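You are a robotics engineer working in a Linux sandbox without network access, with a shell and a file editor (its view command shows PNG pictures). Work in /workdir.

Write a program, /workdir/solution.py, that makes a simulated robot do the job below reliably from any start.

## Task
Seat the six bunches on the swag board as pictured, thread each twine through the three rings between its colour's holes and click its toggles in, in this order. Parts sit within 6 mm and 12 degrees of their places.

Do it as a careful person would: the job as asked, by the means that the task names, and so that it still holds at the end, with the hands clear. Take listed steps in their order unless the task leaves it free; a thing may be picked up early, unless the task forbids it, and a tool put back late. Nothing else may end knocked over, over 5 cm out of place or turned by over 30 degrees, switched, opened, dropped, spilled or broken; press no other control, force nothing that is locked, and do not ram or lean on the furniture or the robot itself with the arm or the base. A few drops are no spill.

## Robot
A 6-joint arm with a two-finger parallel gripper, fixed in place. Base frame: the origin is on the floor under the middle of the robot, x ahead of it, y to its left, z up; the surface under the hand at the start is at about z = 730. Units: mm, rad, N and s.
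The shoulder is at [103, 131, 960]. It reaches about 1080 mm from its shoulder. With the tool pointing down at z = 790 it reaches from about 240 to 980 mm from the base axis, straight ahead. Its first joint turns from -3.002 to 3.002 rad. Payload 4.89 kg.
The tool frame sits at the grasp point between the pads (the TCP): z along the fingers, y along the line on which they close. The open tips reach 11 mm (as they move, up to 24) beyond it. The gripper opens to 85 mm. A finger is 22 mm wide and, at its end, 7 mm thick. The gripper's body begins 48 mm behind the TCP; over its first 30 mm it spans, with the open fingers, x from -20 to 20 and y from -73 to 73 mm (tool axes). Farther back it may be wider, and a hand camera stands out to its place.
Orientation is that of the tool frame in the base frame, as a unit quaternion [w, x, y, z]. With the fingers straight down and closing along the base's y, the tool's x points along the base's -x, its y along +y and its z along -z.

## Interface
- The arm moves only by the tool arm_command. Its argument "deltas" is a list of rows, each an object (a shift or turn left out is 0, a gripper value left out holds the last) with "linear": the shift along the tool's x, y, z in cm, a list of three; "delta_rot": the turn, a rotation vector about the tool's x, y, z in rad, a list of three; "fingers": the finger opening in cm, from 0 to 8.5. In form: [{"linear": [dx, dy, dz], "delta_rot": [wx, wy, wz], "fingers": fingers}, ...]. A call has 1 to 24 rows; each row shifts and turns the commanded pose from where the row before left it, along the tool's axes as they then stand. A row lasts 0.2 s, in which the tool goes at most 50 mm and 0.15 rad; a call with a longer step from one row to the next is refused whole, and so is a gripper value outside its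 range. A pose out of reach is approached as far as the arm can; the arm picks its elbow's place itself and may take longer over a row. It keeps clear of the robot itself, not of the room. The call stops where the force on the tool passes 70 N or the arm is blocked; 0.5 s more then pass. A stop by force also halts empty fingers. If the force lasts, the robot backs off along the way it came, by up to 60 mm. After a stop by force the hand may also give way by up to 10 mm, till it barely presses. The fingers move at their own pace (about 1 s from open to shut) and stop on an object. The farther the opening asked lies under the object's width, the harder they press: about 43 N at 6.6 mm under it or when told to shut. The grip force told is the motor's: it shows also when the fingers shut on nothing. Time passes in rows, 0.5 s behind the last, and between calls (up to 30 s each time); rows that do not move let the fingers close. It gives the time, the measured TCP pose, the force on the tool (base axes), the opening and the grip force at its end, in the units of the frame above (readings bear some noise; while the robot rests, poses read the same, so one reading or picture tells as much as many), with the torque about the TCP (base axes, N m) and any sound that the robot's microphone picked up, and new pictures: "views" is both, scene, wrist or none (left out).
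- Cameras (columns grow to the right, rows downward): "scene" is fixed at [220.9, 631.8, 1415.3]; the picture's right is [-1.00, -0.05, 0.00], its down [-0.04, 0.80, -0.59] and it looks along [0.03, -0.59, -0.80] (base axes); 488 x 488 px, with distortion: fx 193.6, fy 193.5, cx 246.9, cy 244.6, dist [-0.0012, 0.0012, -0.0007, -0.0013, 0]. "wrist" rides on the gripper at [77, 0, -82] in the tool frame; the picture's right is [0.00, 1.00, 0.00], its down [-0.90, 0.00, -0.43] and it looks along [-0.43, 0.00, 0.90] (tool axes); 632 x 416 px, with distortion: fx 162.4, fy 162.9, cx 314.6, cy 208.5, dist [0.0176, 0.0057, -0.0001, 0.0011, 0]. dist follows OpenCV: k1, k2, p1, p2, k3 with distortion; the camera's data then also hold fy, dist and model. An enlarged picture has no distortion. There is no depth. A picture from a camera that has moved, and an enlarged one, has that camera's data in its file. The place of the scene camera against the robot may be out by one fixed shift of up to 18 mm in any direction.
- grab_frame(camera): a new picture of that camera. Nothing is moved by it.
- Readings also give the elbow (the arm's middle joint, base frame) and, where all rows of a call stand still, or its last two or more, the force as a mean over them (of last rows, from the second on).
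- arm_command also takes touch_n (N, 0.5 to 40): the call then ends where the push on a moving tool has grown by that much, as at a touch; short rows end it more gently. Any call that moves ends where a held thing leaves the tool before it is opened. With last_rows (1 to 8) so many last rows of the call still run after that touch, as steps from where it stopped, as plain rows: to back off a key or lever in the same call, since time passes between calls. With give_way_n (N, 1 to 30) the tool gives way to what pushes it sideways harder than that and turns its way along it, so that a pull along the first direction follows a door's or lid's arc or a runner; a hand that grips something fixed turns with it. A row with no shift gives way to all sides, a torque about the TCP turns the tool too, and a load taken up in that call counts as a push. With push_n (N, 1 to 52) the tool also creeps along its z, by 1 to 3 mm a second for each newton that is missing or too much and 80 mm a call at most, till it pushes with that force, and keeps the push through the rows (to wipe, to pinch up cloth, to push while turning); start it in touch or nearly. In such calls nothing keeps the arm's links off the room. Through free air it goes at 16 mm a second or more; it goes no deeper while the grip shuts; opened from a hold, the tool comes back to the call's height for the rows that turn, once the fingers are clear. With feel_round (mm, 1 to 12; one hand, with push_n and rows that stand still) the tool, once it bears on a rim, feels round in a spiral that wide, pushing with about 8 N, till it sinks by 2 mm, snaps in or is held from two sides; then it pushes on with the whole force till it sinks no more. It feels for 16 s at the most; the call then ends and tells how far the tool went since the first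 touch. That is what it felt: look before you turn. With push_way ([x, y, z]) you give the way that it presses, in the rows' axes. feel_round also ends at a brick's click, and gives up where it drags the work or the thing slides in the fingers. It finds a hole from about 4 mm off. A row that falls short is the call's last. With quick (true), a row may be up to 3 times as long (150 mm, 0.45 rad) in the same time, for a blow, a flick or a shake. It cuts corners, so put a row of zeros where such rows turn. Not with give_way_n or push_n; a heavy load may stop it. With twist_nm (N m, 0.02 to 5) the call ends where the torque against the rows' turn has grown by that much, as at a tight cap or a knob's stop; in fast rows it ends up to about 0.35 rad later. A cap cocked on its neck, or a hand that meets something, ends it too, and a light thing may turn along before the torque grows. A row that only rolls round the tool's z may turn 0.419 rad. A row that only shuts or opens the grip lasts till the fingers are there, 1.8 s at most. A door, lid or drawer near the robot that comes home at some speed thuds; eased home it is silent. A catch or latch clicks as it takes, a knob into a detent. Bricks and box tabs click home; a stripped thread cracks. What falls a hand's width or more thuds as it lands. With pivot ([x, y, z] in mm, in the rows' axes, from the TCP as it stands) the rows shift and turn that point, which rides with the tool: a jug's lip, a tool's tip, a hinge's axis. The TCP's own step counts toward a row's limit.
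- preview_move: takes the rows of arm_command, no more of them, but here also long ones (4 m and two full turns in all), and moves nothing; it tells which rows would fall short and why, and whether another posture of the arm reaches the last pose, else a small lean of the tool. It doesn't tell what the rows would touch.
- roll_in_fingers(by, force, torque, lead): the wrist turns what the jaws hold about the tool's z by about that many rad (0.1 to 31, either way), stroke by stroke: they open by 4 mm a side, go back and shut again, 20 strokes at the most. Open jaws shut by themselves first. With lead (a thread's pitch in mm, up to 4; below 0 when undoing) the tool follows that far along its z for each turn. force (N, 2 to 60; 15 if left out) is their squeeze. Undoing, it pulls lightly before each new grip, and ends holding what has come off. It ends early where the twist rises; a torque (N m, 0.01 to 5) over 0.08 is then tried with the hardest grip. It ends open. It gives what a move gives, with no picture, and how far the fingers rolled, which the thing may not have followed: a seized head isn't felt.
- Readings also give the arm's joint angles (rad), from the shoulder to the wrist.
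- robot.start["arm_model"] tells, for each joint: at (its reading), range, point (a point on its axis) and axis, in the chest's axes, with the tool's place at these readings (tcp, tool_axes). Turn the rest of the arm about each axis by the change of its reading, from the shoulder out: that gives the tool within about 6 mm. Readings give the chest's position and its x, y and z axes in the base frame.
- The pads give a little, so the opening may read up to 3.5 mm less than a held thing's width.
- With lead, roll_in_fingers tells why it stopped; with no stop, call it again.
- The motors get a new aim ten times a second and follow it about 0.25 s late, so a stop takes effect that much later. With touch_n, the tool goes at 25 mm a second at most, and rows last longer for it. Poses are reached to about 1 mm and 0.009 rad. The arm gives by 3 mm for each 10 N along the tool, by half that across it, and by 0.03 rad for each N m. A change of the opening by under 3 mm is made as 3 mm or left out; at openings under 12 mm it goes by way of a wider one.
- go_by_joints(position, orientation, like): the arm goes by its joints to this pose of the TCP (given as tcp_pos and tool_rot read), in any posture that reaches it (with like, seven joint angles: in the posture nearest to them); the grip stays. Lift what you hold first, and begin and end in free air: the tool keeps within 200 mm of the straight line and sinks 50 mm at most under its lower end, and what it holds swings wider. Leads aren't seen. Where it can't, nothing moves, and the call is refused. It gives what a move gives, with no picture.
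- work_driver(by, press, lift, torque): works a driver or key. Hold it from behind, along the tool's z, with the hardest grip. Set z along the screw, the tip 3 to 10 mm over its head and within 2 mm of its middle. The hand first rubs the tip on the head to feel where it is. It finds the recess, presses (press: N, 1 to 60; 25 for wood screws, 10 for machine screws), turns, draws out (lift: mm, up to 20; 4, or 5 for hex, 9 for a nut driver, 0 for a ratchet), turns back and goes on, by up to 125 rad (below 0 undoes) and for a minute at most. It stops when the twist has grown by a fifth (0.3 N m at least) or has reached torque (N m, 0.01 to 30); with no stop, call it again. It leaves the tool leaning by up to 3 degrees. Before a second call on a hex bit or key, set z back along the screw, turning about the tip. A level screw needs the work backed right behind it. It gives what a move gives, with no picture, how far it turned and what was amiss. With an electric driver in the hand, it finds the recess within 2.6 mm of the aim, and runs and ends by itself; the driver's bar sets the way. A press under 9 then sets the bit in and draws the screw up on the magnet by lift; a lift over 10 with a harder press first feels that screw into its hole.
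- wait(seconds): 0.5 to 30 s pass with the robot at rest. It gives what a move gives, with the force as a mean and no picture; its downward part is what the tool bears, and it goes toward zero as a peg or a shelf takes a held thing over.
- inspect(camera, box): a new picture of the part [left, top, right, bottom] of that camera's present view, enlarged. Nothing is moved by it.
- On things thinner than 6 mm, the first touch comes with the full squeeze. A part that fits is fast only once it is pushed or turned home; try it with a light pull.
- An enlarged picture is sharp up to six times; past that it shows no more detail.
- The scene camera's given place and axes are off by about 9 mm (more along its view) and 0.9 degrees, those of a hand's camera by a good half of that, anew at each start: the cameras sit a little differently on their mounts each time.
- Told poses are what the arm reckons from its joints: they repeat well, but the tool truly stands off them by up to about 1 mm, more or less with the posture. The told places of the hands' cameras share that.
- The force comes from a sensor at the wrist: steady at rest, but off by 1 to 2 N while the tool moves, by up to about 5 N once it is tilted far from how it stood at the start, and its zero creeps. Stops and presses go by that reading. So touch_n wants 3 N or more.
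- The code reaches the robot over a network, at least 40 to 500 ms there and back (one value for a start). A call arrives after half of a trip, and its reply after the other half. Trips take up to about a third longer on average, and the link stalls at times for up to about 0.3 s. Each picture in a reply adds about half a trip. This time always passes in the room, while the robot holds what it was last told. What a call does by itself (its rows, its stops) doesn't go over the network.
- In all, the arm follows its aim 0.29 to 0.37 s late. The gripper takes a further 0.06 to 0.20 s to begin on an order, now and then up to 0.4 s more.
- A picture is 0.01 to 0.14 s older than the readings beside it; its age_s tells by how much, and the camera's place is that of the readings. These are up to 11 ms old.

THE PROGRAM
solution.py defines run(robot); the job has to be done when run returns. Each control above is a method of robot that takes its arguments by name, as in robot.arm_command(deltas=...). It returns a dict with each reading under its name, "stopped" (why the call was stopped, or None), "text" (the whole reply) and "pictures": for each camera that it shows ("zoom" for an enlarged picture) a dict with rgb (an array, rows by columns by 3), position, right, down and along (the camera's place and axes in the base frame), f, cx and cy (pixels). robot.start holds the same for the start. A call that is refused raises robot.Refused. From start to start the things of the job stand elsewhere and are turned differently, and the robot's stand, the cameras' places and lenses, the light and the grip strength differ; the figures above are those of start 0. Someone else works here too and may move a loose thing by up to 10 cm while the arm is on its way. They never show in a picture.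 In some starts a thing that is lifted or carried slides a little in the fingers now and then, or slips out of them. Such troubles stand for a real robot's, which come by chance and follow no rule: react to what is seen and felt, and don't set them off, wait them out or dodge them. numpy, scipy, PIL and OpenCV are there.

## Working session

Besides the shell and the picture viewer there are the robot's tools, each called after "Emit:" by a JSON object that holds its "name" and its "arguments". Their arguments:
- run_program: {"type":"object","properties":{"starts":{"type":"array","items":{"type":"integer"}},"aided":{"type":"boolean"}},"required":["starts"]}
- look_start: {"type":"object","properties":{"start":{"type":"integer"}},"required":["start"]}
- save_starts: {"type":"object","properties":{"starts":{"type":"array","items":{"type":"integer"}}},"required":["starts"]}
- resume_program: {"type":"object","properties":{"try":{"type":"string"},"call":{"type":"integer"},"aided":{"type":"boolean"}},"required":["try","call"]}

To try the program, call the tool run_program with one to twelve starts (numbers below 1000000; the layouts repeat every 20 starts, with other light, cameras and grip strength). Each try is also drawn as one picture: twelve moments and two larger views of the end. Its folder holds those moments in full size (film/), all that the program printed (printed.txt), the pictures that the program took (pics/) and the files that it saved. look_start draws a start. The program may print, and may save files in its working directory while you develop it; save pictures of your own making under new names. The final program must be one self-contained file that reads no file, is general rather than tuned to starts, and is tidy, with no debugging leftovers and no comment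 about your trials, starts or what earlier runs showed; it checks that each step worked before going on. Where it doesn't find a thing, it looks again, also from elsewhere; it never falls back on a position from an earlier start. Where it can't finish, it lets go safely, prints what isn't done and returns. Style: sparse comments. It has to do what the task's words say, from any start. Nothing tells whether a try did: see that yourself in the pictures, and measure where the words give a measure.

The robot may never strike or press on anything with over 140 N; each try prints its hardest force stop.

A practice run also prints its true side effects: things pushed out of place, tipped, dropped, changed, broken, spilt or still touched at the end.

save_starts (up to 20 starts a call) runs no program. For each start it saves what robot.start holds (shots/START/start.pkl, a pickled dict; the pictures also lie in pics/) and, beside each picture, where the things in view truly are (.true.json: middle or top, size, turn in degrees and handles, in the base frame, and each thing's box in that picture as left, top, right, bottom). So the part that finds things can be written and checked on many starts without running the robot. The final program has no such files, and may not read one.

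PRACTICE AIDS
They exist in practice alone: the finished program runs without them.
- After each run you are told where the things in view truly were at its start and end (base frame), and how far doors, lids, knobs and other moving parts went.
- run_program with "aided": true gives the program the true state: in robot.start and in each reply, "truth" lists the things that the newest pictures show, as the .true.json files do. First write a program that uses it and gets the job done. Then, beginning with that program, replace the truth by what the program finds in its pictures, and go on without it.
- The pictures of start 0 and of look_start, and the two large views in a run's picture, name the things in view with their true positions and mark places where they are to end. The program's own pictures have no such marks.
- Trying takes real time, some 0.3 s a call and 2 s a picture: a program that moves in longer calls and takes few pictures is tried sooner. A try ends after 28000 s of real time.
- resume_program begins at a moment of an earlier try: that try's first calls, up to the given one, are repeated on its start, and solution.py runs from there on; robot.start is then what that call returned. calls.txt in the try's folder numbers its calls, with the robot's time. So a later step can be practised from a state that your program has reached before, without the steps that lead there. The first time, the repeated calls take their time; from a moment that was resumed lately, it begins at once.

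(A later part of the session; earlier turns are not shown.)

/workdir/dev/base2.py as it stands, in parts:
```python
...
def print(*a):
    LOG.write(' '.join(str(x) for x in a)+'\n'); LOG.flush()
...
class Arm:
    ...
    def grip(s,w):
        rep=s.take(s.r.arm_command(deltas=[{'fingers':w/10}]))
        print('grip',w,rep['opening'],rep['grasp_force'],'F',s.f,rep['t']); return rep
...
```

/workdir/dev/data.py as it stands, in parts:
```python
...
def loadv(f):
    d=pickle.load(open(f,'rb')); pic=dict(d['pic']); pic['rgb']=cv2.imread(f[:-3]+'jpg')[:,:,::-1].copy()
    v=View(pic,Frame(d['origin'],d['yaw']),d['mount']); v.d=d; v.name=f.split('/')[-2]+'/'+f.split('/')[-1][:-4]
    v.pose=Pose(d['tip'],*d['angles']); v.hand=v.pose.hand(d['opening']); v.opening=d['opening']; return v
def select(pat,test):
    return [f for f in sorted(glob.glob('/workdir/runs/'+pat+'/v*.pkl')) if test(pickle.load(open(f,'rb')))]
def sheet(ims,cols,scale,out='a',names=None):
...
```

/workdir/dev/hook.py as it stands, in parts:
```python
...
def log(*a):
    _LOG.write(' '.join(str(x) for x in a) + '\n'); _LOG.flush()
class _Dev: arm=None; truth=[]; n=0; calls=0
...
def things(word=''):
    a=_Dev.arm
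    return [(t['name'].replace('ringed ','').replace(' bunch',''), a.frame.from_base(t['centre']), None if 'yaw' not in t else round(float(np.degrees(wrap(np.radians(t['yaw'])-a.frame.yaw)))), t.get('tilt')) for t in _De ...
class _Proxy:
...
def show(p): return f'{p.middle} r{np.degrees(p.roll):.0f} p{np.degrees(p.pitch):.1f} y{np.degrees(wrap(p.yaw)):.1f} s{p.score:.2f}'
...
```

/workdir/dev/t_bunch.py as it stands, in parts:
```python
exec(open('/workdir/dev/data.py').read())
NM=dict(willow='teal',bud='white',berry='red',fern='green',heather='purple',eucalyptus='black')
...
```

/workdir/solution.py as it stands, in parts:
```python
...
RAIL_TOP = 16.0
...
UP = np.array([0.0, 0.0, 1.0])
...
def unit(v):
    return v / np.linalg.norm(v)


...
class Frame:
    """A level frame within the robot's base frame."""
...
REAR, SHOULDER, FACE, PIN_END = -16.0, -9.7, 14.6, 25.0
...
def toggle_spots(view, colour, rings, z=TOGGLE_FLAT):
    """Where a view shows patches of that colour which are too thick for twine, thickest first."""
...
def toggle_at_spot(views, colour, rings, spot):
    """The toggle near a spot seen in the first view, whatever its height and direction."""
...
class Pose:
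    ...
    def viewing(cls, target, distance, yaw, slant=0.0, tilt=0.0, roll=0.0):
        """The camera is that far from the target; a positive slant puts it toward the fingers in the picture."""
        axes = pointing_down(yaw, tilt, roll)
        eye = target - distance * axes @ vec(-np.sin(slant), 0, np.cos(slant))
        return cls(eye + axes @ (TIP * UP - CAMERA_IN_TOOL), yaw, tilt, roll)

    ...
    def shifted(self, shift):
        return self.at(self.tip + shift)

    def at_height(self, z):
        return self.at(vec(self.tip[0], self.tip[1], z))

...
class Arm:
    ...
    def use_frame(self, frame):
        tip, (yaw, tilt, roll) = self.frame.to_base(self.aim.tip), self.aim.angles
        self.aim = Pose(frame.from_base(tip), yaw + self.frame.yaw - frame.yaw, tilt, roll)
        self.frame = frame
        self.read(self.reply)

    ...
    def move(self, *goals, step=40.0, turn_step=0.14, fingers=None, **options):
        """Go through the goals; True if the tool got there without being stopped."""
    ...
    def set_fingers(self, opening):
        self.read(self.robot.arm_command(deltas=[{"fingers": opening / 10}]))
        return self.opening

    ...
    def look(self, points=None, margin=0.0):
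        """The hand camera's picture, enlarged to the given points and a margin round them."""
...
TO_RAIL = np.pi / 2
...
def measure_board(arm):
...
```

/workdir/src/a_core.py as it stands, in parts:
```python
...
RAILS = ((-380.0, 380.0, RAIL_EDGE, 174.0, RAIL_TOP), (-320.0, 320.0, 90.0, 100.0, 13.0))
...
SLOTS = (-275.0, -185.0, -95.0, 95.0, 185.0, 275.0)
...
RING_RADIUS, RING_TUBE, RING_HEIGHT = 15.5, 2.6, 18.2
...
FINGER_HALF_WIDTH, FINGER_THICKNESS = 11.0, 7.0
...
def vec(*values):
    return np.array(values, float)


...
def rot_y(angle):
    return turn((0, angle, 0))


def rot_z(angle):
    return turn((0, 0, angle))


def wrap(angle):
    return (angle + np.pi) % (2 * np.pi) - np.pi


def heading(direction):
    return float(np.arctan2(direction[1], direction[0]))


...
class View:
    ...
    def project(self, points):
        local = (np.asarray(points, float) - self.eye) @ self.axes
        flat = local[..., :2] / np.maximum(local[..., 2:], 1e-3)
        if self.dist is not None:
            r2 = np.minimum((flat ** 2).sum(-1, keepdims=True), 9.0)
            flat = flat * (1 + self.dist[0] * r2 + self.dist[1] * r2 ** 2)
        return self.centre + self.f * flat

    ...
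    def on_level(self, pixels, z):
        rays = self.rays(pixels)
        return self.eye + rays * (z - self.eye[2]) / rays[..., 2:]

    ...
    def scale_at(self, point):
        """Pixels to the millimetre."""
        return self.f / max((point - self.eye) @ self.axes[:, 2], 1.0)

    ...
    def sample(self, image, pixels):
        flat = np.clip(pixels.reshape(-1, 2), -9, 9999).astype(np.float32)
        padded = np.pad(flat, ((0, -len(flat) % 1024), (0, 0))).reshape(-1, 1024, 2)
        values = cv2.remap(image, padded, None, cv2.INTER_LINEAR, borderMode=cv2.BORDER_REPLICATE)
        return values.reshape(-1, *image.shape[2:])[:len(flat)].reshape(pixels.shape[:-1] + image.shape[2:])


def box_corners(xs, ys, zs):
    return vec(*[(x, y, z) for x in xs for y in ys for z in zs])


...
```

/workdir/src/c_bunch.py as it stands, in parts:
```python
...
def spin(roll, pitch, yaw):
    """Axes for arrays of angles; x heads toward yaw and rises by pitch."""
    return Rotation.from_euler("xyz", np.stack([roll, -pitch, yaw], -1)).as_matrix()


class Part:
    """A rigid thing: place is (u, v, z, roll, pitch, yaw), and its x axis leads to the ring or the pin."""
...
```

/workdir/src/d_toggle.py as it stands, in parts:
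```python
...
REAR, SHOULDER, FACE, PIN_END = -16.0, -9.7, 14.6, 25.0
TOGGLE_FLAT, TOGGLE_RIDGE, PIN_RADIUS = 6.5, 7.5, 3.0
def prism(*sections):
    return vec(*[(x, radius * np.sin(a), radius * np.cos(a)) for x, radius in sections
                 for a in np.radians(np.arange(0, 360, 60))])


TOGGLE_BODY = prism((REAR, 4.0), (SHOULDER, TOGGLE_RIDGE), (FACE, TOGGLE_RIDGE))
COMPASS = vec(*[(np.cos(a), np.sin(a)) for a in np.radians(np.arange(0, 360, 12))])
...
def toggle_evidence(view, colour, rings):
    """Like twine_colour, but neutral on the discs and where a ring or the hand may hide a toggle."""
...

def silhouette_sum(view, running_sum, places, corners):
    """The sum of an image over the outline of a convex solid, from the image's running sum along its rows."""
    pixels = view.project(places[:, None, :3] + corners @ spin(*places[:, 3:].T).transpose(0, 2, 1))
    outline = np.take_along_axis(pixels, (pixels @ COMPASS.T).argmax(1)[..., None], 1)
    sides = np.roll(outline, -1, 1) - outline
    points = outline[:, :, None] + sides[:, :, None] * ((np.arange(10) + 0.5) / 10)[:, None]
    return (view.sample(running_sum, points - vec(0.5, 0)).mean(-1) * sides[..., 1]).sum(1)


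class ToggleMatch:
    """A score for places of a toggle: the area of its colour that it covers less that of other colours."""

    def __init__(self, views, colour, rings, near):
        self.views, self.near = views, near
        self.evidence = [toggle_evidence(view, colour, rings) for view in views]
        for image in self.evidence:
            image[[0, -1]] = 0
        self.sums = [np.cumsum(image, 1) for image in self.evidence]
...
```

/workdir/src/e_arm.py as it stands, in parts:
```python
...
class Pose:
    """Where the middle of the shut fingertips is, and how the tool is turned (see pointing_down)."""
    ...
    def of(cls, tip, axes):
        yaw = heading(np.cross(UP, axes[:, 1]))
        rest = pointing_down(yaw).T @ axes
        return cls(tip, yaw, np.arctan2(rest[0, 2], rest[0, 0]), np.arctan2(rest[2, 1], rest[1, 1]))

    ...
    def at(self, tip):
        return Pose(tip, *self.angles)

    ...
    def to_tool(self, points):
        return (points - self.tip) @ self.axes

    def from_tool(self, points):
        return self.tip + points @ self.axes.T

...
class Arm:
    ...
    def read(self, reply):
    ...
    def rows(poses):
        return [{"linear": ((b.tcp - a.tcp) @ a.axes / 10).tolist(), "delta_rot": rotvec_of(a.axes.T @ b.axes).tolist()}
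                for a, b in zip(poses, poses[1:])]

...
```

```bash
cd /workdir && grep -v '^#' runs/010_start3/log.txt | cut -c1-1500
```

```text
{'at': [-0.03421, -0.08517, 0.0, 1.8326, 1.74725, 1.57097, -0.03403], 'range': [[-2.96706, 2.96706], [-1.65806, 1.95477], [0.0, 0.0], [0.03491, 2.86234], [-1.15192, 4.76475], [-2.96706, 2.96706], [-3.05433, 3.05433]], 'point': [[60.0, 0.0, 0.0], [64.7, 137.9, 0.0], [64.7, 137.9, 0.0], [24.1, 8.2, 423.5], [409.8, -5.0, 354.6], [414.1, 122.0, 354.6], [514.0, 118.5, 254.6]], 'axis': [[0.0, 0.0, 1.0], [0.0342, 0.9994, 0.0], [0.0, 0.0, 0.0], [0.0342, 0.9994, 0.0], [-0.0342, -0.9994, 0.0], [-0.9994, 0.0342, 0.0001], [-0.0001, -0.0001, -1.0]], 'slides': [False, False, False, False, False, False, False], 'tcp': [514.0, 118.5, 112.5], 'tool_axes': [[-1.0, 0.0002, 0.0001], [0.0002, 1.0, -0.0001], [-0.0001, -0.0001, -1.0]]}
['stopped', 'text', 't', 'tcp_pos', 'tool_rot', 'force', 'torque', 'opening', 'grasp_force', 'joint angles', 'elbow', 'chest position', 'chest axes', 'taken', 'truth', 'pictures', 'arm_model']
TOUCH back 13 3.7999039713834293 5.999903971383469 14.7 [-0.4  2.1 -0.1]
TOUCH back 11 4.69990397138352 6.599903971383492 14.7 [-0.2  2.3  0.9]
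TOUCH back 10 5.499952053987215 7.666198060983328 14.7 [ 0.4 -0.3  0.3]
TOUCH back 9 7.399519859799042 11.835783648825435 14.7 [0.1 2.2 1.2]
TOUCH back 8 7.199903971191407 11.499999999999995 14.7 [-0.5  2.6  0.3]
TOUCH back 6 10.699903971191407 13.299999999999983 14.5 [-0.2  2.4 -0.2]
TOUCH back 3 12.699567873386954 13.198162161513318 14.7 [-0.2  2.1 -0.1]
TOUCH back 0 15.799759928698776 13.301838245959027 14.7 [-0.   1.6  0.3]
TOUCH back -4 20.499759928698822 13.40183824595905 14.7 [-0.6  1.3  0.3]
TOUCH back -8 24.399807942766927 18.33210776811486 14.7 [-0.1  1.5  0.4]
PREVIEW 1.5707963267948966 0.9 6 {'stopped': None, 'text': 'every row is in reach', 'every row is in reach': '', 'truth': [{'name': 'ringed willow bunch', 'centre': [418.0, -300.0, 759.0], 'size': [74.0, 144.0, 37.0], 'yaw': 90.0, 'tilt': 0, 'foot_top_z': [741.0, 778.0]}, {'name': 'ringed bud bunch', 'centre': [419.0, -211.0, 759.0], 'size': [74.0, 144.0, 37.0], 'yaw': 90.0, 'tilt': 0, 'foot_top_z': [741.0, 778.0]}, {'name': 'ringed berry bunch', 'centre': [418.0, -120.0, 759.0], 'size': [74.0, 144.0, 37.0], 'yaw': 90.0, 'tilt': 0, 'foot_top_z': [741.0, 778.0]}, {'name': 'ringed fern bunch', 'centre': [418.0, 70.0, 759.0], 'size': [74.0, 144.0, 37.0], 'yaw': 90.0, 'tilt': 0, 'foot_top_z': [741.0, 778.0]}, {'name': 'ringed heather bunch', 'centre': [418.0, 160.0, 759.0], 'size': [74.0, 144.0, 37.0], 'yaw': 90.0, 'tilt': 0, 'foot_top_z': [741.0, 778.0]}, {'name': 'ringed eucalyptus bunch', 'centre': [418.0, 250.0, 759.0], 'size': [74.0, 144.0, 37.0], 'yaw': 90.0, 'tilt': 0, 'foot_top_z': [741.0, 778.0]}, {'name': 'red twine', 'centre': [495.0, -390.0, 743.0], 'corners': [[614.0, -368.0, 747.0], [392.0, -374.0, 742.0], [392.0, -406.0, 742.0], [614.0, -412.0, 747.0]], 'top_z': 748.0}, {'name': 'red toggle',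 'centre': [634.0, -412.0, 747.0], 'size': [15.0, 13.0, 41.0], 'yaw': 90.0, 'tilt': 90, 'foot_top_z': [741.0, 754.0]}, {'name': 'red toggle', 'centre': [634.0, -368.0, 747.0], 'size': [15.0, 13.0, 41.0], 'yaw': 90.0, 'tilt': 90, 'foot_top_z': [741.0, 754.0]}, {'name': 'blue twi
PREVIEW 0 0.9 10 {'stopped': None, 'text': 'every row is in reach', 'every row is in reach': '', 'truth': [{'name': 'ringed willow bunch', 'centre': [418.0, -300.0, 759.0], 'size': [74.0, 144.0, 37.0], 'yaw': 90.0, 'tilt': 0, 'foot_top_z': [741.0, 778.0]}, {'name': 'ringed bud bunch', 'centre': [419.0, -211.0, 759.0], 'size': [74.0, 144.0, 37.0], 'yaw': 90.0, 'tilt': 0, 'foot_top_z': [741.0, 778.0]}, {'name': 'ringed berry bunch', 'centre': [418.0, -120.0, 759.0], 'size': [74.0, 144.0, 37.0], 'yaw': 90.0, 'tilt': 0, 'foot_top_z': [741.0, 778.0]}, {'name': 'ringed fern bunch', 'centre': [418.0, 70.0, 759.0], 'size': [74.0, 144.0, 37.0], 'yaw': 90.0, 'tilt': 0, 'foot_top_z': [741.0, 778.0]}, {'name': 'ringed heather bunch', 'centre': [418.0, 160.0, 759.0], 'size': [74.0, 144.0, 37.0], 'yaw': 90.0, 'tilt': 0, 'foot_top_z': [741.0, 778.0]}, {'name': 'ringed eucalyptus bunch', 'centre': [418.0, 250.0, 759.0], 'size': [74.0, 144.0, 37.0], 'yaw': 90.0, 'tilt': 0, 'foot_top_z': [741.0, 778.0]}, {'name': 'red twine', 'centre': [495.0, -390.0, 743.0], 'corners': [[614.0, -368.0, 747.0], [392.0, -374.0, 742.0], [392.0, -406.0, 742.0], [614.0, -412.0, 747.0]], 'top_z': 748.0}, {'name': 'red toggle', 'centre': [634.0, -412.0, 747.0], 'size': [15.0, 13.0, 41.0], 'yaw': 90.0, 'tilt': 90, 'foot_top_z': [741.0, 754.0]}, {'name': 'red toggle', 'centre': [634.0, -368.0, 747.0], 'size': [15.0, 13.0, 41.0], 'yaw': 90.0, 'tilt': 90, 'foot_top_z': [741.0, 754.0]}, {'name': 'blue twine', 'centre': [
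PREVIEW 3.141592653589793 0.9 3 {'stopped': None, 'text': "would fall short: row 1, 2, 3 (row 1: the arm would meet the robot's body; short by 31.0 mm and 0.087 rad; another posture of the arm reaches the last pose)", 'would fall short': "row 1, 2, 3 (row 1: the arm would meet the robot's body; short by 31.0 mm and 0.087 rad; another posture of the arm reaches the last pose)", 'truth': [{'name': 'ringed willow bunch', 'centre': [418.0, -300.0, 759.0], 'size': [74.0, 144.0, 37.0], 'yaw': 90.0, 'tilt': 0, 'foot_top_z': [741.0, 778.0]}, {'name': 'ringed bud bunch', 'centre': [419.0, -211.0, 759.0], 'size': [74.0, 144.0, 37.0], 'yaw': 90.0, 'tilt': 0, 'foot_top_z': [741.0, 778.0]}, {'name': 'ringed berry bunch', 'centre': [418.0, -120.0, 759.0], 'size': [74.0, 144.0, 37.0], 'yaw': 90.0, 'tilt': 0, 'foot_top_z': [741.0, 778.0]}, {'name': 'ringed fern bunch', 'centre': [418.0, 70.0, 759.0], 'size': [74.0, 144.0, 37.0], 'yaw': 90.0, 'tilt': 0, 'foot_top_z': [741.0, 778.0]}, {'name': 'ringed heather bunch', 'centre': [418.0, 160.0, 759.0], 'size': [74.0, 144.0, 37.0], 'yaw': 90.0, 'tilt': 0, 'foot_top_z': [741.0, 778.0]}, {'name': 'ringed eucalyptus bunch', 'centre': [418.0, 250.0, 759.0], 'size': [74.0, 144.0, 37.0], 'yaw': 90.0, 'tilt': 0, 'foot_top_z': [741.0, 778.0]}, {'name': 'red twine', 'centre': [495.0, -390.0, 743.0], 'corners': [[614.0, -368.0, 747.0], [392.0, -374.0, 742.0], [392.0, -406.0, 742.0], [614.0, -412.0, 747.0]], 'top_z': 748.0}, {'name': 'red toggle', 'centre': 
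PREVIEW -1.5707963267948966 -0.66 12 {'stopped': None, 'text': "would fall short: row 5, 6, 7, 8, 9, 10, 11, 12 (row 5: the arm would meet the robot's body; short by 29.0 mm and 0.454 rad; another posture of the arm reaches the last pose)", 'would fall short': "row 5, 6, 7, 8, 9, 10, 11, 12 (row 5: the arm would meet the robot's body; short by 29.0 mm and 0.454 rad; another posture of the arm reaches the last pose)", 'truth': [{'name': 'ringed willow bunch', 'centre': [418.0, -300.0, 759.0], 'size': [74.0, 144.0, 37.0], 'yaw': 90.0, 'tilt': 0, 'foot_top_z': [741.0, 778.0]}, {'name': 'ringed bud bunch', 'centre': [419.0, -211.0, 759.0], 'size': [74.0, 144.0, 37.0], 'yaw': 90.0, 'tilt': 0, 'foot_top_z': [741.0, 778.0]}, {'name': 'ringed berry bunch', 'centre': [418.0, -120.0, 759.0], 'size': [74.0, 144.0, 37.0], 'yaw': 90.0, 'tilt': 0, 'foot_top_z': [741.0, 778.0]}, {'name': 'ringed fern bunch', 'centre': [418.0, 70.0, 759.0], 'size': [74.0, 144.0, 37.0], 'yaw': 90.0, 'tilt': 0, 'foot_top_z': [741.0, 778.0]}, {'name': 'ringed heather bunch', 'centre': [418.0, 160.0, 759.0], 'size': [74.0, 144.0, 37.0], 'yaw': 90.0, 'tilt': 0, 'foot_top_z': [741.0, 778.0]}, {'name': 'ringed eucalyptus bunch', 'centre': [418.0, 250.0, 759.0], 'size': [74.0, 144.0, 37.0], 'yaw': 90.0, 'tilt': 0, 'foot_top_z': [741.0, 778.0]}, {'name': 'red twine', 'centre': [495.0, -390.0, 743.0], 'corners': [[614.0, -368.0, 747.0], [392.0, -374.0, 742.0], [392.0, -406.0, 742.0], [614.0, -412.0, 747.0]], 'top_z': 
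PREVIEW 0 -0.66 9 {'stopped': None, 'text': "would fall short: row 4, 5, 6, 7, 8, 9 (row 4: the arm would meet the robot's body; short by 19.0 mm and 0.209 rad; another posture of the arm reaches the last pose)", 'would fall short': "row 4, 5, 6, 7, 8, 9 (row 4: the arm would meet the robot's body; short by 19.0 mm and 0.209 rad; another posture of the arm reaches the last pose)", 'truth': [{'name': 'ringed willow bunch', 'centre': [418.0, -300.0, 759.0], 'size': [74.0, 144.0, 37.0], 'yaw': 90.0, 'tilt': 0, 'foot_top_z': [741.0, 778.0]}, {'name': 'ringed bud bunch', 'centre': [419.0, -211.0, 759.0], 'size': [74.0, 144.0, 37.0], 'yaw': 90.0, 'tilt': 0, 'foot_top_z': [741.0, 778.0]}, {'name': 'ringed berry bunch', 'centre': [418.0, -120.0, 759.0], 'size': [74.0, 144.0, 37.0], 'yaw': 90.0, 'tilt': 0, 'foot_top_z': [741.0, 778.0]}, {'name': 'ringed fern bunch', 'centre': [418.0, 70.0, 759.0], 'size': [74.0, 144.0, 37.0], 'yaw': 90.0, 'tilt': 0, 'foot_top_z': [741.0, 778.0]}, {'name': 'ringed heather bunch', 'centre': [418.0, 160.0, 759.0], 'size': [74.0, 144.0, 37.0], 'yaw': 90.0, 'tilt': 0, 'foot_top_z': [741.0, 778.0]}, {'name': 'ringed eucalyptus bunch', 'centre': [418.0, 250.0, 759.0], 'size': [74.0, 144.0, 37.0], 'yaw': 90.0, 'tilt': 0, 'foot_top_z': [741.0, 778.0]}, {'name': 'red twine', 'centre': [495.0, -390.0, 743.0], 'corners': [[614.0, -368.0, 747.0], [392.0, -374.0, 742.0], [392.0, -406.0, 742.0], [614.0, -412.0, 747.0]], 'top_z': 748.0}, {'name': 'red toggle', 'centr
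PREVIEW 3.141592653589793 -0.66 3 {'stopped': None, 'text': 'every row is in reach', 'every row is in reach': '', 'truth': [{'name': 'ringed willow bunch', 'centre': [418.0, -300.0, 759.0], 'size': [74.0, 144.0, 37.0], 'yaw': 90.0, 'tilt': 0, 'foot_top_z': [741.0, 778.0]}, {'name': 'ringed bud bunch', 'centre': [419.0, -211.0, 759.0], 'size': [74.0, 144.0, 37.0], 'yaw': 90.0, 'tilt': 0, 'foot_top_z': [741.0, 778.0]}, {'name': 'ringed berry bunch', 'centre': [418.0, -120.0, 759.0], 'size': [74.0, 144.0, 37.0], 'yaw': 90.0, 'tilt': 0, 'foot_top_z': [741.0, 778.0]}, {'name': 'ringed fern bunch', 'centre': [418.0, 70.0, 759.0], 'size': [74.0, 144.0, 37.0], 'yaw': 90.0, 'tilt': 0, 'foot_top_z': [741.0, 778.0]}, {'name': 'ringed heather bunch', 'centre': [418.0, 160.0, 759.0], 'size': [74.0, 144.0, 37.0], 'yaw': 90.0, 'tilt': 0, 'foot_top_z': [741.0, 778.0]}, {'name': 'ringed eucalyptus bunch', 'centre': [418.0, 250.0, 759.0], 'size': [74.0, 144.0, 37.0], 'yaw': 90.0, 'tilt': 0, 'foot_top_z': [741.0, 778.0]}, {'name': 'red twine', 'centre': [495.0, -390.0, 743.0], 'corners': [[614.0, -368.0, 747.0], [392.0, -374.0, 742.0], [392.0, -406.0, 742.0], [614.0, -412.0, 747.0]], 'top_z': 748.0}, {'name': 'red toggle', 'centre': [634.0, -412.0, 747.0], 'size': [15.0, 13.0, 41.0], 'yaw': 90.0, 'tilt': 90, 'foot_top_z': [741.0, 754.0]}, {'name': 'red toggle', 'centre': [634.0, -368.0, 747.0], 'size': [15.0, 13.0, 41.0], 'yaw': 90.0, 'tilt': 90, 'foot_top_z': [741.0, 754.0]}, {'name': 'blue tw
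PREVIEW 1.5707963267948966 -0.66 6 {'stopped': None, 'text': "would fall short: row 4, 5, 6 (row 4: the arm would meet the robot's body; short by 48.0 mm and 0.279 rad; no clear posture reaches the last pose from here; it does with the tool turned by [-0.297, 0.367, -0.227] rad about the base axes)", 'would fall short': "row 4, 5, 6 (row 4: the arm would meet the robot's body; short by 48.0 mm and 0.279 rad; no clear posture reaches the last pose from here; it does with the tool turned by [-0.297, 0.367, -0.227] rad about the base axes)", 'truth': [{'name': 'ringed willow bunch', 'centre': [418.0, -300.0, 759.0], 'size': [74.0, 144.0, 37.0], 'yaw': 90.0, 'tilt': 0, 'foot_top_z': [741.0, 778.0]}, {'name': 'ringed bud bunch', 'centre': [419.0, -211.0, 759.0], 'size': [74.0, 144.0, 37.0], 'yaw': 90.0, 'tilt': 0, 'foot_top_z': [741.0, 778.0]}, {'name': 'ringed berry bunch', 'centre': [418.0, -120.0, 759.0], 'size': [74.0, 144.0, 37.0], 'yaw': 90.0, 'tilt': 0, 'foot_top_z': [741.0, 778.0]}, {'name': 'ringed fern bunch', 'centre': [418.0, 70.0, 759.0], 'size': [74.0, 144.0, 37.0], 'yaw': 90.0, 'tilt': 0, 'foot_top_z': [741.0, 778.0]}, {'name': 'ringed heather bunch', 'centre': [418.0, 160.0, 759.0], 'size': [74.0, 144.0, 37.0], 'yaw': 90.0, 'tilt': 0, 'foot_top_z': [741.0, 778.0]}, {'name': 'ringed eucalyptus bunch', 'centre': [418.0, 250.0, 759.0], 'size': [74.0, 144.0, 37.0], 'yaw': 90.0, 'tilt': 0, 'foot_top_z': [741.0, 778.0]}, {'name': 'red twine', 'centre': [495.0, -390.0, 74
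```

```bash
cd /workdir && python3 - <<'EOF'
import re
p='src/d_toggle.py'; s=open(p).read()
a=s.index('def silhouette_sum'); b=s.index('class ToggleMatch')
s=s[:a]+'''def silhouette_sum(view, running_sum, places, corners, rows=28):
    """The sum of an image over the outline of a convex solid, from the image's running sum along its rows."""
    pixels = view.project(places[:, None, :3] + corners @ spin(*places[:, 3:].T).transpose(0, 2, 1))
    outline = np.take_along_axis(pixels, (pixels @ COMPASS.T).argmax(1)[..., None], 1)
    x, y = outline[:, None, :, 0], outline[:, None, :, 1]
    top, height = y.min(-1), np.ptp(y, axis=-1)
    levels = top + height * (np.arange(rows) + 0.5) / rows
    share = (levels[..., None] - y) / (np.roll(y, -1, -1) - y + 1e-9)
    crossings, crosses = x + share * (np.roll(x, -1, -1) - x) - 0.5, (share >= 0) & (share <= 1)
    left, right = np.where(crosses, crossings, 1e4).min(-1), np.where(crosses, crossings, -1e4).max(-1)
    ends = view.sample(running_sum, np.stack([np.stack([left, levels], -1), np.stack([right, levels], -1)]))
    return (ends[1] - ends[0]).mean(1) * height[:, 0]


'''+s[b:]
open(p,'w').write(s)
EOF
cat > src/f_room.py <<'EOF'
# ---------------------------------------------------------------- room for the hand

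# Each finger as boxes: half width, thickness, and from where to where behind its tip.
FINGER_BOXES = vec((11, 6.6, 0, 38), (9.5, 12, 5.8, 21), (9.5, 13.4, 8.5, 21), (13.5, 19, 21, 30),
                   (14, 25, 30, 40), (19.5, 33, 40, 55), (20, 45, 55, 70))
# The gripper's body, the wrist and the camera, as (low, high) corners about the fingertips.
BODY_BOXES = vec(((-20, -68, -102), (20, 68, -70)), ((-42, -45, -300), (42, 45, -102)), ((45, -40, -130), (100, 40, -92)))


def hand_boxes(opening):
    gap = opening / 2
    finger = vec(*[((-half, gap, -far), (half, gap + thick, -near)) for half, thick, near, far in FINGER_BOXES])
    return np.vstack([finger, np.sort(finger * vec(1, -1, 1), axis=1), BODY_BOXES])


def box_distance(points, low, high):
    beyond = np.maximum(low - points, points - high)
    return np.sqrt((np.maximum(beyond, 0) ** 2).sum(-1)) + np.minimum(beyond.max(-1), 0)


def ground_distance(points):
    """How far points are from the board's face and its rails."""
    rails = [box_distance(points, vec(u0, v0, -50), vec(u1, v1, top)) for u0, u1, v0, v1, top in RAILS]
    return np.min([points[..., 2], *rails], axis=0)


def rail_balls():
    edges = []
    for u0, u1, v0, v1, top in RAILS:
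        edges += [(u, v, top, 0) for u in np.arange(u0, u1, 2.0) for v in (v0, v1)]
        edges += [(u, v, top, 0) for v in np.arange(v0, v1, 2.0) for u in (u0, u1)]
    return vec(*edges)


def balls_of(part, balls):
    return np.c_[part.at(balls[:, :3]), balls[:, 3]]


RAIL_BALLS = rail_balls()
BUNCH_BALLS = vec(*[(RING_RADIUS * np.cos(a), 0, RING_RADIUS * np.sin(a), RING_TUBE) for a in np.radians(np.arange(0, 360, 8))],
                  *[(x, 7 * np.sin(a), 7 * np.cos(a) - 8.7, 1.6) for x in (-25, -21.7, -18.5)
                    for a in np.radians(np.arange(-100, 101, 20))],
                  *[(x, 0, -8.7, 5.9) for x in range(-60, -28, 4)],
                  *[(x, y, 0, 18.5) for x, y in ((-78, 0), (-92, -17), (-92, 17), (-108, -17), (-108, 0), (-108, 17))])
TOGGLE_BALLS = vec(*[(x, 0, 0, TOGGLE_RIDGE) for x in range(-10, 20, 4)])
TOGGLE_SKIN = np.c_[prism(*[(x, TOGGLE_RIDGE) for x in np.linspace(SHOULDER, FACE, 7)], (FACE, 5.0)), np.zeros(48)]


def clearances(poses, opening, balls):
    """For each pose, the least distance of the hand from the board, its rails and the balls (u, v, z, radius)."""
    tips, axes = np.float32([pose.tip for pose in poses]), np.float32([pose.axes for pose in poses])
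    balls = np.vstack([RAIL_BALLS, balls])
    apart = np.linalg.norm(balls[:, :3] - tips.mean(0), axis=1)
    boxes = np.float32(hand_boxes(opening))
    corners = np.vstack([box_corners(*box.T) for box in boxes])
    least = ground_distance(tips[:, None] + corners @ axes.transpose(0, 2, 1)).min(1)
    spread = np.linalg.norm(tips - tips.mean(0), axis=1).max()
    for low, high in boxes:
        near = np.float32(balls[apart - balls[:, 3] < np.linalg.norm(np.maximum(-low, high)) + spread + 5])
        if len(near):
            local = (near[:, :3] - tips[:, None]) @ axes
            least = np.minimum(least, (box_distance(local, low, high) - near[:, 3]).min(1))
    return least


class Hold:
    """How a part sits between the fingers: its middle in the tool, and the tool's tilt when it is level."""

    def __init__(self, pose, part):
        self.offset = pose.to_tool(part.middle) * vec(1, 0, 1)
        axis = part.axis @ pose.axes
        self.sign = 1 if axis[0] > 0 else -1
        self.lean = np.arctan2(self.sign * axis[2], self.sign * axis[0])

    def pose(self, middle, yaw, pitch=0.0):
        pose = Pose((0, 0, 0), yaw + np.pi * (self.sign < 0), self.lean + self.sign * pitch)
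        return pose.at(middle - pose.axes @ self.offset)

    def part(self, pose):
        axis = pose.axes @ (self.sign * vec(np.cos(self.lean), 0, np.sin(self.lean)))
        yaw = pose.angles[0] + np.pi * (self.sign < 0)
        level = rot_z(yaw).T @ axis
        if abs(level[1]) > 0.05:
            return Part((*pose.from_tool(self.offset), 0, np.arcsin(axis[2]), heading(axis)))
        return Part((*pose.from_tool(self.offset), 0, np.arctan2(level[2], level[0]), yaw))


def toggle_grips(toggle, by_pin, balls):
    """Ways to take a toggle by its pin or its body, best first, each as (merit, clearance, pose, opening)."""
    first, last = (FACE, PIN_END) if by_pin else (SHOULDER, FACE)
    line = toggle.at([(x, 0, 0) for x in np.linspace(first + 0.5, last - 0.5, 20)])
    stations = FACE + FINGER_HALF_WIDTH + vec(1.5, 3, 4.5) if by_pin else vec(-14, -8, 2, 12, 18)
    poses, merits = [], []
    for roll in np.radians(np.arange(-32, 33, 8)):
        for slant in np.radians((-36, -24, -12, 0, 12, 24, 36)):
            axes = spin(roll, toggle.pitch, toggle.yaw) @ np.diag([1.0, -1.0, -1.0]) @ rot_y(slant)
            if axes[2, 2] > -0.78:
                continue
            for station in stations:
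                edge = station - FINGER_HALF_WIDTH * np.sign(station - (first + last) / 2) * (by_pin or abs(station) > 5)
                for depth in (1.0, 2.5, 4.0, 6.0):
                    pose = Pose.of(toggle.at((edge, 0, 0)) + axes @ vec(station - edge, 0, depth), axes)
                    local = pose.to_tool(line)
                    held = np.clip(np.minimum(-local[:, 2], FINGER_HALF_WIDTH - np.abs(local[:, 0])), 0, 3)
                    length = held.mean() / 3 * (last - first)
                    if length > 4:
                        poses.append(pose)
                        merits.append(0.35 * min(length, 7) + 3 * axes[2, 2] ** 2 - 3)
    opening = 12.0 if by_pin else 20.0
    room = clearances(poses, opening, np.vstack([balls, balls_of(toggle, TOGGLE_SKIN)]) if by_pin else balls)
    return sorted(((merit + min(gap, 2.5), gap, pose, opening) for merit, gap, pose in zip(merits, room, poses)),
                  key=lambda grip: -grip[0])


EOF
git mv 2>/dev/null; mv src/f_locate.py src/g_locate.py
sed -i 's/\[a-e\]_/[a-g]_/' dev/data.py
cat > dev/t_grip.py <<'EOF'
exec(open('/workdir/dev/data.py').read())
rings=[Part((u,129,17.8,0,0,np.pi/2)) for u in SLOTS]
balls=np.vstack([balls_of(r,BUNCH_BALLS) for r in rings])
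def rep(t,name):
    for pin in (1,0):
        t0=time.time(); g=toggle_grips(t,pin,balls); m,gap,p,o=g[0]
        print(name,'pin' if pin else 'body',len(g),'merit %.2f gap %.2f'%(m,gap),p.tip,np.degrees(p.angles),'%.2fs'%(time.time()-t0))
for v,yaw in ((129,180),(130,176),(128,184),(130,170)):
  for du in (5,7):
    rep(Part((275+du,v,10,0,np.radians(23),np.radians(yaw))),f'in ring {v} {yaw} {du}')
for v in (110,116,121,125,129,134): rep(Part((230,v,6.5,0,0,np.pi)),f'channel {v}')
rep(Part((230,121,6.5,0,0,2.3)),'diag'); rep(Part((230,120,6.5,0,0,1.7)),'cross')
rep(Part((270,129,10,0,-0.35,np.pi)),'nose down')
EOF
python3 dev/t_grip.py
```

```text
in ring 129 180 5 pin 372 merit 4.06 gap 2.35 [252.9 130.5  15.9] [173.6  -0.2 -14.7] 0.33s
in ring 129 180 5 body 656 merit -0.56 gap -2.50 [262.6 129.7  11.6] [176.9  -0.8  -7.4] 0.56s
in ring 129 180 7 pin 372 merit 4.06 gap 2.35 [254.9 130.5  15.9] [173.6  -0.2 -14.7] 0.37s
in ring 129 180 7 body 656 merit -1.72 gap -3.23 [265.3 132.    9.9] [170.1 -11.1 -22. ] 0.63s
in ring 130 176 5 pin 372 merit 3.97 gap 2.49 [253.2 134.1  16.1] [166.1   0.9 -22. ] 0.37s
in ring 130 176 5 body 656 merit -0.95 gap -2.90 [262.7 132.   11.6] [172.9  -0.8  -7.4] 0.62s
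in ring 130 176 7 pin 372 merit 3.97 gap 2.49 [255.2 134.1  16.1] [166.1   0.9 -22. ] 0.36s
in ring 130 176 7 body 656 merit -2.54 gap -4.34 [288.5 130.2   4.7] [169.6  23.8 -14.7] 0.62s
in ring 128 184 5 pin 372 merit 4.39 gap 1.99 [254.2 126.9  15.1] [-179.1   -0.8   -7.4] 0.36s
in ring 128 184 5 body 656 merit -0.49 gap -2.43 [262.6 127.5  11.6] [-179.1   -0.8   -7.4] 0.56s
in ring 128 184 7 pin 372 merit 4.39 gap 1.99 [256.2 126.9  15.1] [-179.1   -0.8   -7.4] 0.30s
in ring 128 184 7 body 656 merit -1.30 gap -3.36 [264.6 127.7  10.1] [-179.1   -0.8   -7.4] 0.52s
in ring 130 170 5 pin 372 merit 3.81 gap 2.33 [253.8 136.8  16.1] [160.1   0.9 -22. ] 0.30s
in ring 130 170 5 body 656 merit -2.34 gap -4.29 [263.  133.8  11.6] [166.9  -0.8  -7.4] 0.53s
in ring 130 170 7 pin 372 merit 3.81 gap 2.33 [255.8 136.8  16.1] [160.1   0.9 -22. ] 0.31s
in ring 130 170 7 body 656 merit -2.96 gap -5.41 [290.2 128.6   5.4] [170.  -1.   0.] 0.51s
channel 110 pin 367 merit 0.07 gap -1.97 [202.9 110.7   4.1] [180.   0. -16.] 0.31s
channel 110 body 760 merit -0.33 gap -2.73 [238.  109.2   0.6] [180.  -0.   8.] 0.70s
channel 116 pin 367 merit 0.80 gap -1.59 [202.9 115.4   2.5] [180.  -0.   8.] 0.31s
channel 116 body 760 merit 1.79 gap -0.58 [228.  115.9   5.5] [180.  -0.   8.] 0.67s
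channel 121 pin 367 merit 1.03 gap -0.87 [201.4 120.9   5.5] [180.  24.   8.] 0.31s
channel 121 body 760 merit 0.43 gap -2.00 [228.  121.    5.5] [180.   0.   0.] 0.68s
channel 125 pin 367 merit 1.35 gap -0.73 [202.3 125.4   4.9] [180.  12. -16.] 0.31s
channel 125 body 760 merit 1.04 gap -1.16 [228.  125.3   5.5] [180.   0. -16.] 0.71s
channel 129 pin 367 merit 0.86 gap -0.91 [202.9 130.    4.2] [180.  -0. -24.] 0.32s
channel 129 body 760 merit -1.24 gap -3.17 [228.  129.4   5.6] [180.  -0. -24.] 0.68s
channel 134 pin 367 merit -3.22 gap -5.43 [202.9 134.3   4. ] [180.   0.  -8.] 0.35s
channel 134 body 760 merit -1.73 gap -3.66 [228.  134.4   5.6] [180.  -0. -24.] 0.69s
diag pin 367 merit -2.04 gap -2.99 [211.3 141.6   7.3] [131.8  24.  -16. ] 0.32s
diag body 760 merit 1.05 gap -1.17 [229.2 123.    4.1] [131.8  -0.  -16. ] 0.72s
cross pin 367 merit -3.70 gap -4.69 [226.2 149.    7.3] [97.4 24.   0. ] 0.31s
cross body 760 merit 4.95 gap 4.00 [229.7 122.    4. ] [97.4  0.   0. ] 0.72s
nose down pin 244 merit -2.54 gap -4.78 [243.5 129.3  -0.7] [-174.4    3.2  -15. ] 0.25s
nose down body 661 merit -1.84 gap -3.78 [258.7 129.7   4.3] [-171.3   -9.8  -22.5] 0.55s
```

```bash
cd /workdir && cat > dev/e8.py <<'EOF'
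def see(arm,rings,colour,near,yaw):
    side=vec(-np.sin(yaw),np.cos(yaw),0)
    views=[]
    for s in (-48,48):
        arm.move(Pose.viewing(near+s*side,160+max(0,8-near[2]),yaw,0.12),fingers=26); views.append(arm.look(near,42))
    sp=min(toggle_spots(views[0],colour,rings,near[2]),key=lambda p:np.linalg.norm(p-near))
    t=toggle_at_spot(views,colour,rings,sp); log('TOG',show(t),'mid',t.at((4.5,0,0)),'pin',t.at((20,0,0)),tr(colour,near)); return t
def tr(colour,near):
    return min(things(colour+' toggle'),key=lambda t:np.linalg.norm(t[1]-near),default=None)
def run(robot):
    arm=Arm(_Proxy(robot)); arm.use_frame(Frame((495,-25,741),np.pi/2)); arm.move(arm.aim.at_height(150)); measure_board(arm)
    log('FRAME',arm.frame.origin.round(2).tolist(),np.degrees(arm.frame.yaw),arm.mount.round(4).tolist())
    rings=[Part((u,129,17.8,0,0,TO_RAIL)) for u in SLOTS]
    balls=np.vstack([balls_of(r,BUNCH_BALLS) for r in rings])
    PI=np.pi
    for colour,side,order in (('blue',1,(5,4,3)),('red',-1,(0,1,2))):
        ahead=PI if side>0 else 0; d=vec(-side,0,0)
        t=see(arm,rings,colour,vec(343*side,-135,6.5),-PI/2)
        for k in order:
            ring=rings[k]; _Dev.tag=f'{colour} {k}'
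            floor=RAIL_TOP if t.middle[2]>15 else 0
            t=Part((*t.middle[:2],floor+6.5,0,0,t.yaw))
            g=Pose(t.at((-1.5-11,0,-3.0)),t.yaw)
            arm.move(g.shifted(45*UP),fingers=21); arm.move(g,step=5,touch_n=4); arm.set_fingers(0)
            hold=Hold(arm.pose,t); log('hold',hold.offset,hold.lean)
            arm.move(arm.aim.at_height(26),step=10)
            z=20.3
            if k==order[0]: arm.move(hold.pose(vec(345*side,0,30),-PI/2-side*0.7),hold.pose(vec(335*side,125,30),ahead),step=20)
            arm.move(hold.pose(ring.middle*vec(1,1,0)-36*d+28*UP,ahead),hold.pose(ring.middle*vec(1,1,0)-36*d+z*UP,ahead),step=12)
            v=arm.look(hold.part(arm.pose).middle,32); log('BEFORE',hold.part(arm.pose).at((4.5,0,0)),tr(colour,arm.pose.tip))
            goal=hold.pose(ring.middle*vec(1,1,0)+z*UP,ahead); goal=goal.at(vec(ring.middle[0]+side*(11+2.6+1.3),goal.tip[1],goal.tip[2]))
            arm.move(goal,step=4,touch_n=4); v=arm.look(hold.part(arm.pose).middle,32); log('IN',hold.part(arm.pose).at((4.5,0,0)),tr(colour,arm.pose.tip))
            arm.set_fingers(19); arm.move(arm.aim.at_height(55),step=10)
            t=see(arm,rings,colour,ring.middle-6*UP,ahead)
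            m,gap,g,o=toggle_grips(t,True,balls)[0]; log('GRIP',m,gap)
            arm.move(g.shifted(-45*g.axes[:,2]),fingers=o); arm.move(g,step=4,touch_n=4); arm.set_fingers(0); g=arm.pose
            arm.look(t.middle,32); log('PIN',tr(colour,t.middle))
            hold=Hold(g,t)
            way=unit(vec(-side*np.cos(t.pitch),0,np.sin(t.pitch)))
            arm.move(g.shifted(4*way+2*UP),g.shifted(26*way+3*UP),g.shifted(26*way+3*UP+16*d),step=5); arm.look(arm.pose.tip,40); log('OUT',tr(colour,t.middle+40*d))
            spot=vec(ring.middle[0]-side*44,156,0)
            best=None
            for pitch in np.radians(np.arange(0,30,4)):
                for z in np.arange(22.5,40,0.5):
                    p=hold.pose(spot+z*UP,ahead,pitch)
                    if z+REAR*np.sin(pitch)-4>RAIL_TOP+0.5 and z+SHOULDER*np.sin(pitch)-6.5*np.cos(pitch)>RAIL_TOP+0.3 and clearances([p],12,balls)[0]>1.0:
                        if best is None or z<best[0]: best=(z,pitch,p)
                        break
            log('LAY',best[0],np.degrees(best[1]))
            arm.move(best[2].shifted(10*UP),step=10); arm.move(best[2],step=4,touch_n=4); arm.set_fingers(12); arm.move(arm.aim.at_height(60),step=10)
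            t=see(arm,rings,colour,spot+22.5*UP,ahead)
        arm.move(Pose((200*side,30,170),TO_RAIL)); arm.look(vec((410*side,-170,0),(0,170,0)),20); log(things())
EOF
cat src/[a-g]_*.py dev/hook.py dev/e8.py > solution.py
```

```text
(no output)
```

Emit:
{"name": "resume_program", "arguments": {"try": "005_start3", "call": 97, "aided": true}}

```text
start 3: the program crashed; ended at 376 s after 179 calls; force stops 0; side effects: none; picture: runs/011_start3/film.png
truly, at the start (base frame, mm): ringed willow bunch middle [590.0, -78.0, 759.0], turned 90.0 degrees; ringed bud bunch middle [590.0, 132.0, 759.0], turned 90.0 degrees; ringed berry bunch middle [590.0, -288.0, 759.0], turned 90.0 degrees; ringed fern bunch middle [590.0, 238.0, 759.0], turned 90.0 degrees; ringed heather bunch middle [590.0, -182.0, 759.0], turned 90.0 degrees; ringed eucalyptus bunch middle [590.0, 28.0, 759.0], turned 90.0 degrees; red twine middle [495.0, -390.0, 743.0]; red toggle middle [633.0, -412.0, 747.0], turned 90.0 degrees; red toggle middle [633.0, -368.0, 747.0], turned 90.0 degrees; blue twine middle [495.0, 340.0, 743.0]; blue toggle middle [633.0, 362.0, 747.0], turned 90.0 degrees; blue toggle middle [633.0, 318.0, 747.0], turned 90.0 degrees; swag board middle [495.0, -25.0, 743.0], turned 90.0 degrees
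truly, at the end (base frame, mm): ringed willow bunch middle [420.0, -298.0, 759.0], turned 90.0 degrees; ringed bud bunch middle [387.0, -91.0, 773.0], turned 179.0 degrees; ringed berry bunch middle [418.0, -119.0, 759.0], turned 89.0 degrees; ringed fern bunch middle [420.0, 72.0, 759.0], turned 90.0 degrees; red twine middle [443.0, -367.0, 744.0]; red toggle middle [635.0, -410.0, 747.0], turned 90.0 degrees; red toggle middle [381.0, -210.0, 747.0], turned 147.0 degrees; blue twine middle [425.0, 240.0, 747.0]; blue toggle middle [619.0, 361.0, 747.0], turned 102.0 degrees; swag board middle [497.0, -23.0, 743.0], turned 90.0 degrees
Traceback (most recent call last):
  File "solution.py", line 957, in run
    t=see(arm,rings,colour,ring.middle-6*UP,ahead)
  File "solution.py", line 929, in see
    sp=min(toggle_spots(views[0],colour,rings,near[2]),key=lambda p:np.linalg.norm(p-near))
ValueError: min() iterable argument is empty
```

```bash
cd /workdir && grep -E '^(TOG|BEF|IN|GRIP|PIN|OUT|LAY|FRAME|   SOUND)|STOP|fingers 0' runs/011_start3/log.txt | sed -e "s/array//g; s/'blue toggle', //; s/'red toggle', //; s/  */ /g" | cut -c1-170
```

```text
#6 move [ -9.4 156.6 93.4] [ 9. -26. 0.] err [-57.6 -13.4 -4.2] F [-1. -0.7 -0.3] o 20.0 STOP None 129.7
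FRAME [494.87, -25.42, 741.01] 89.97259913585525 [3.5923, -0.2763, -3.0529, 0.0038, 0.0035, 0.0101]
TOG [ 343.4 -134.1 8. ] r20 p1.6 y-90.4 s0.88 mid [ 343.4 -138.5 8.1] pin [ 343.3 -154. 8.5] (([ 343.5, -138. , 6. ]), 0, 90)
#20 fingers 0 15.2 31.1 F [-0.6 -0.3 0.4]
BEFORE [306.2 129.5 20. ] (([306.4, 129. , 20. ]), -90, 90)
IN [273.9 129.3 19.9] (([273.4, 129. , 20. ]), -90, 90)
TOG [282.8 131.7 9.5] r-6 p22.5 y-176.4 s0.76 mid [278.6 131.4 11.2] pin [264.3 130.5 17.2] (([277.4, 132. , 12. ]), -65, 114)
GRIP 3.9821084402636755 2.606964588165283
#35 fingers 0 6.0 29.4 F [ 0.8 -0.2 1.2]
PIN (([277.4, 131. , 12. ]), -66, 112)
OUT (([237.4, 131. , 25. ]), -66, 112)
LAY 24.5 8.0
TOG [230.2 158.2 23. ] r-1 p-0.5 y-170.4 s0.95 mid [225.8 157.4 22.9] pin [210.5 154.8 22.8] (([225.3, 158. , 22. ]), -80, 90)
#49 fingers 0 14.7 32.2 F [-0.1 0.3 0.3]
BEFORE [216.7 128.6 20.9] (([216.4, 129. , 21. ]), -92, 89)
IN [182.8 129.1 20.9] (([182.4, 129. , 21. ]), -91, 90)
TOG [191.4 130.5 10.5] r-12 p26.7 y175.9 s0.76 mid [187.4 130.8 12.5] pin [173.6 131.8 19.4] (([187.4, 132. , 13. ]), 28, 115)
GRIP 4.5153791098278475 2.2584493160247803
#63 fingers 0 6.0 30.3 F [ 0.8 -0.2 1.1]
PIN (([187.4, 131. , 13. ]), 29, 114)
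OUT (([147.4, 130.9, 28. ]), 29, 114)
LAY 24.5 8.0
TOG [140.5 156.6 23.2] r32 p-0.7 y-178.0 s0.96 mid [136. 156.4 23.2] pin [120.5 155.9 23. ] (([135.3, 156.9, 22. ]), 92, 90)
#77 fingers 0 14.7 31.6 F [-0.2 0.2 0.6]
BEFORE [126. 128.8 20.2] (([125.4, 128.9, 21. ]), 90, 90)
IN [ 93.1 128.5 20.4] (([ 92.4, 128.9, 21. ]), 90, 90)
TOG [102.4 129.3 11.1] r-7 p30.3 y-167.3 s0.73 mid [ 98.6 128.4 13.4] pin [ 85.6 125.5 21.2] (([ 97.4, 128.9, 13. ]), 63, 118)
GRIP 4.374877267452581 2.9213671684265137
#91 fingers 0 6.0 29.7 F [0.5 0.1 0.7]
PIN (([ 97.4, 128.9, 13. ]), 64, 118)
OUT (([ 59.4, 127.9, 29. ]), 64, 118)
LAY 25.0 12.000000000000002
TOG [ 50.7 155.3 23.5] r-27 p-0.3 y-178.7 s0.96 mid [ 46.2 155.2 23.5] pin [ 30.7 154.8 23.4] (([ 46.3, 155.9, 22. ]), 91, 90)
TOG [-343. -134.5 7.7] r32 p0.3 y-89.8 s0.93 mid [-343. -139. 7.7] pin [-342.9 -154.5 7.8] (([-342.5, -138.3, 6. ]), 0, 90)
#111 fingers 0 14.7 31.9 F [ 0. -0.4 0.2]
BEFORE [-306.8 129.4 20. ] (([-306.6, 128.7, 20. ]), 89, 90)
IN [-274. 129.3 20.4] (([-273.6, 128.7, 20. ]), 89, 90)
TOG [-284.5 127.3 10.7] r-17 p20.5 y-1.8 s0.70 mid [-280.2 127.2 12.3] pin [-265.7 126.7 17.7] (([-278.6, 127.7, 12. ]), 84, 110)
GRIP 4.050399152932954 2.0386151554182845
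#126 fingers 0 6.0 30.1 F [ 0.2 -0.2 0.2]
PIN (([-278.6, 127.7, 12. ]), 84, 110)
OUT (([-238.6, 127.8, 24. ]), 84, 110)
LAY 24.5 8.0
TOG [-229.7 155.1 23.6] r31 p0.1 y-1.0 s0.95 mid [-225.2 155. 23.6] pin [-209.7 154.8 23.6] (([-224.7, 155.8, 22. ]), 88, 90)
#140 fingers 0 14.7 32.0 F [-0.1 0.3 0.5]
BEFORE [-216.2 129.1 21. ] (([-215.6, 128.8, 21. ]), 89, 90)
IN [-183.8 129. 20.2] (([-182.6, 128.8, 20. ]), 89, 90)
TOG [-193.1 128.1 13.3] r-22 p40.3 y-3.3 s0.73 mid [-189.7 127.9 16.2] pin [-177.9 127.2 26.2] (([-187.6, 127.8, 13. ]), 82, 118)
GRIP 3.7946146339523645 1.902437686920166
#154 fingers 0 0.0 26.2 F [ 0.7 -0.4 1.1]
PIN (([-187.6, 127.8, 13. ]), 85, 116)
OUT (([-187.6, 127.8, 13. ]), 85, 116)
LAY 25.5 12.000000000000002
TOG [-188.5 121.7 11.2] r-28 p-20.0 y-129.6 s0.44 mid [-191.2 118.4 9.7] pin [-200.5 107.2 4.4] (([-187.6, 127.8, 13. ]), 85, 116)
#167 move [-180.5 131.3 3.5] [230. 0. 0.] err [-0.3 -0.1 24. ] F [ 0.1 -0.1 -0.2] o 20.7 STOP stopped in row 6: the force on the tool changed by as much as was aske 361.5
#168 fingers 0 13.1 31.9 F [-2.9 5.7 3.3]
#169 move [-180.8 131.2 26. ] [-130. -0. 0.] err [-1.4 2. 2.6] F [-2.6 5.5 5.8] o 13.1 STOP None 364.1
BEFORE [-124.7 127.3 18.9] (([-184.6, 113.8, 6. ]), 57, 90)
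#172 move [-109.9 129. 42.4] [ 0. -0. 0.] err [-17.4 -2.6 -0.4] F [-0.3 -1.3 0.8] o 5.5 STOP stopped in row 7: the force on the tool changed by as much as was aske 370.7
IN [-109.7 125.9 20. ] (([-184.6, 113.8, 6. ]), 57, 90)
```

```bash
cd /workdir && cat >> dev/data.py <<'EOF'
PIN=prism((FACE,3),(PIN_END,3))
def draw(v,t,img=None,col=(0,255,0)):
    img=v.rgb.copy() if img is None else img
    for body in (TOGGLE_BODY,PIN):
        h=cv2.convexHull(np.float32(v.project(t.at(body))))
        cv2.polylines(img,[np.int32(h*8)],True,col,1,cv2.LINE_AA,3)
    return img
def crop(v,img,p,mm=32,size=300):
    c=v.project(p); r=mm*v.scale_at(p)
    M=np.float32([[size/2/r,0,size/2-c[0]*size/2/r],[0,size/2/r,size/2-c[1]*size/2/r]])
    return cv2.warpAffine(img,M,(size,size))
def show(p): return f'{p.middle} r{np.degrees(p.roll):.0f} p{np.degrees(p.pitch):.1f} y{np.degrees(wrap(p.yaw)):.1f} s{p.score:.2f}'
EOF
cat > dev/t_tog.py <<'EOF'
exec(open('/workdir/dev/data.py').read())
rings=[Part((u,129,17.8,0,0,np.pi/2)) for u in SLOTS]
fs=select('011_start3',lambda d:d['who'].endswith('see'))
ims=[]
for i in (0,1,3,8,10):
    vs=[loadv(f) for f in fs[2*i:2*i+2]]
    c=vs[0].on_level(vec(316,208),10); colour='blue' if c[0]>0 else 'red'
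    sp=min(toggle_spots(vs[0],colour,rings,10),key=lambda p:np.linalg.norm(p-c))
    t=toggle_at_spot(vs,colour,rings,sp); print(vs[0].name,show(t))
    for v in vs:
        ims.append(crop(v,draw(v,t),t.middle)); e=toggle_evidence(v,colour,rings); ims.append(crop(v,draw(v,t,np.dstack([np.uint8(e*127+127)]*3)),t.middle))
sheet(ims,4,0.85)
EOF
python3 dev/t_tog.py
```

```text
011_start3/v007 [ 343.3 -134.4    7.5] r16 p-2.2 y-89.2 s0.88
011_start3/v011 [282.8 131.7   9.8] r-8 p24.2 y-177.0 s0.77
011_start3/v019 [191.4 130.5  10.4] r-12 p27.3 y176.2 s0.77
011_start3/v038 [-283.6  127.4   10.1] r51 p22.1 y-1.2 s0.74
011_start3/v046 [-192.2  127.6   11.3] r-10 p32.7 y-4.7 s0.66
```

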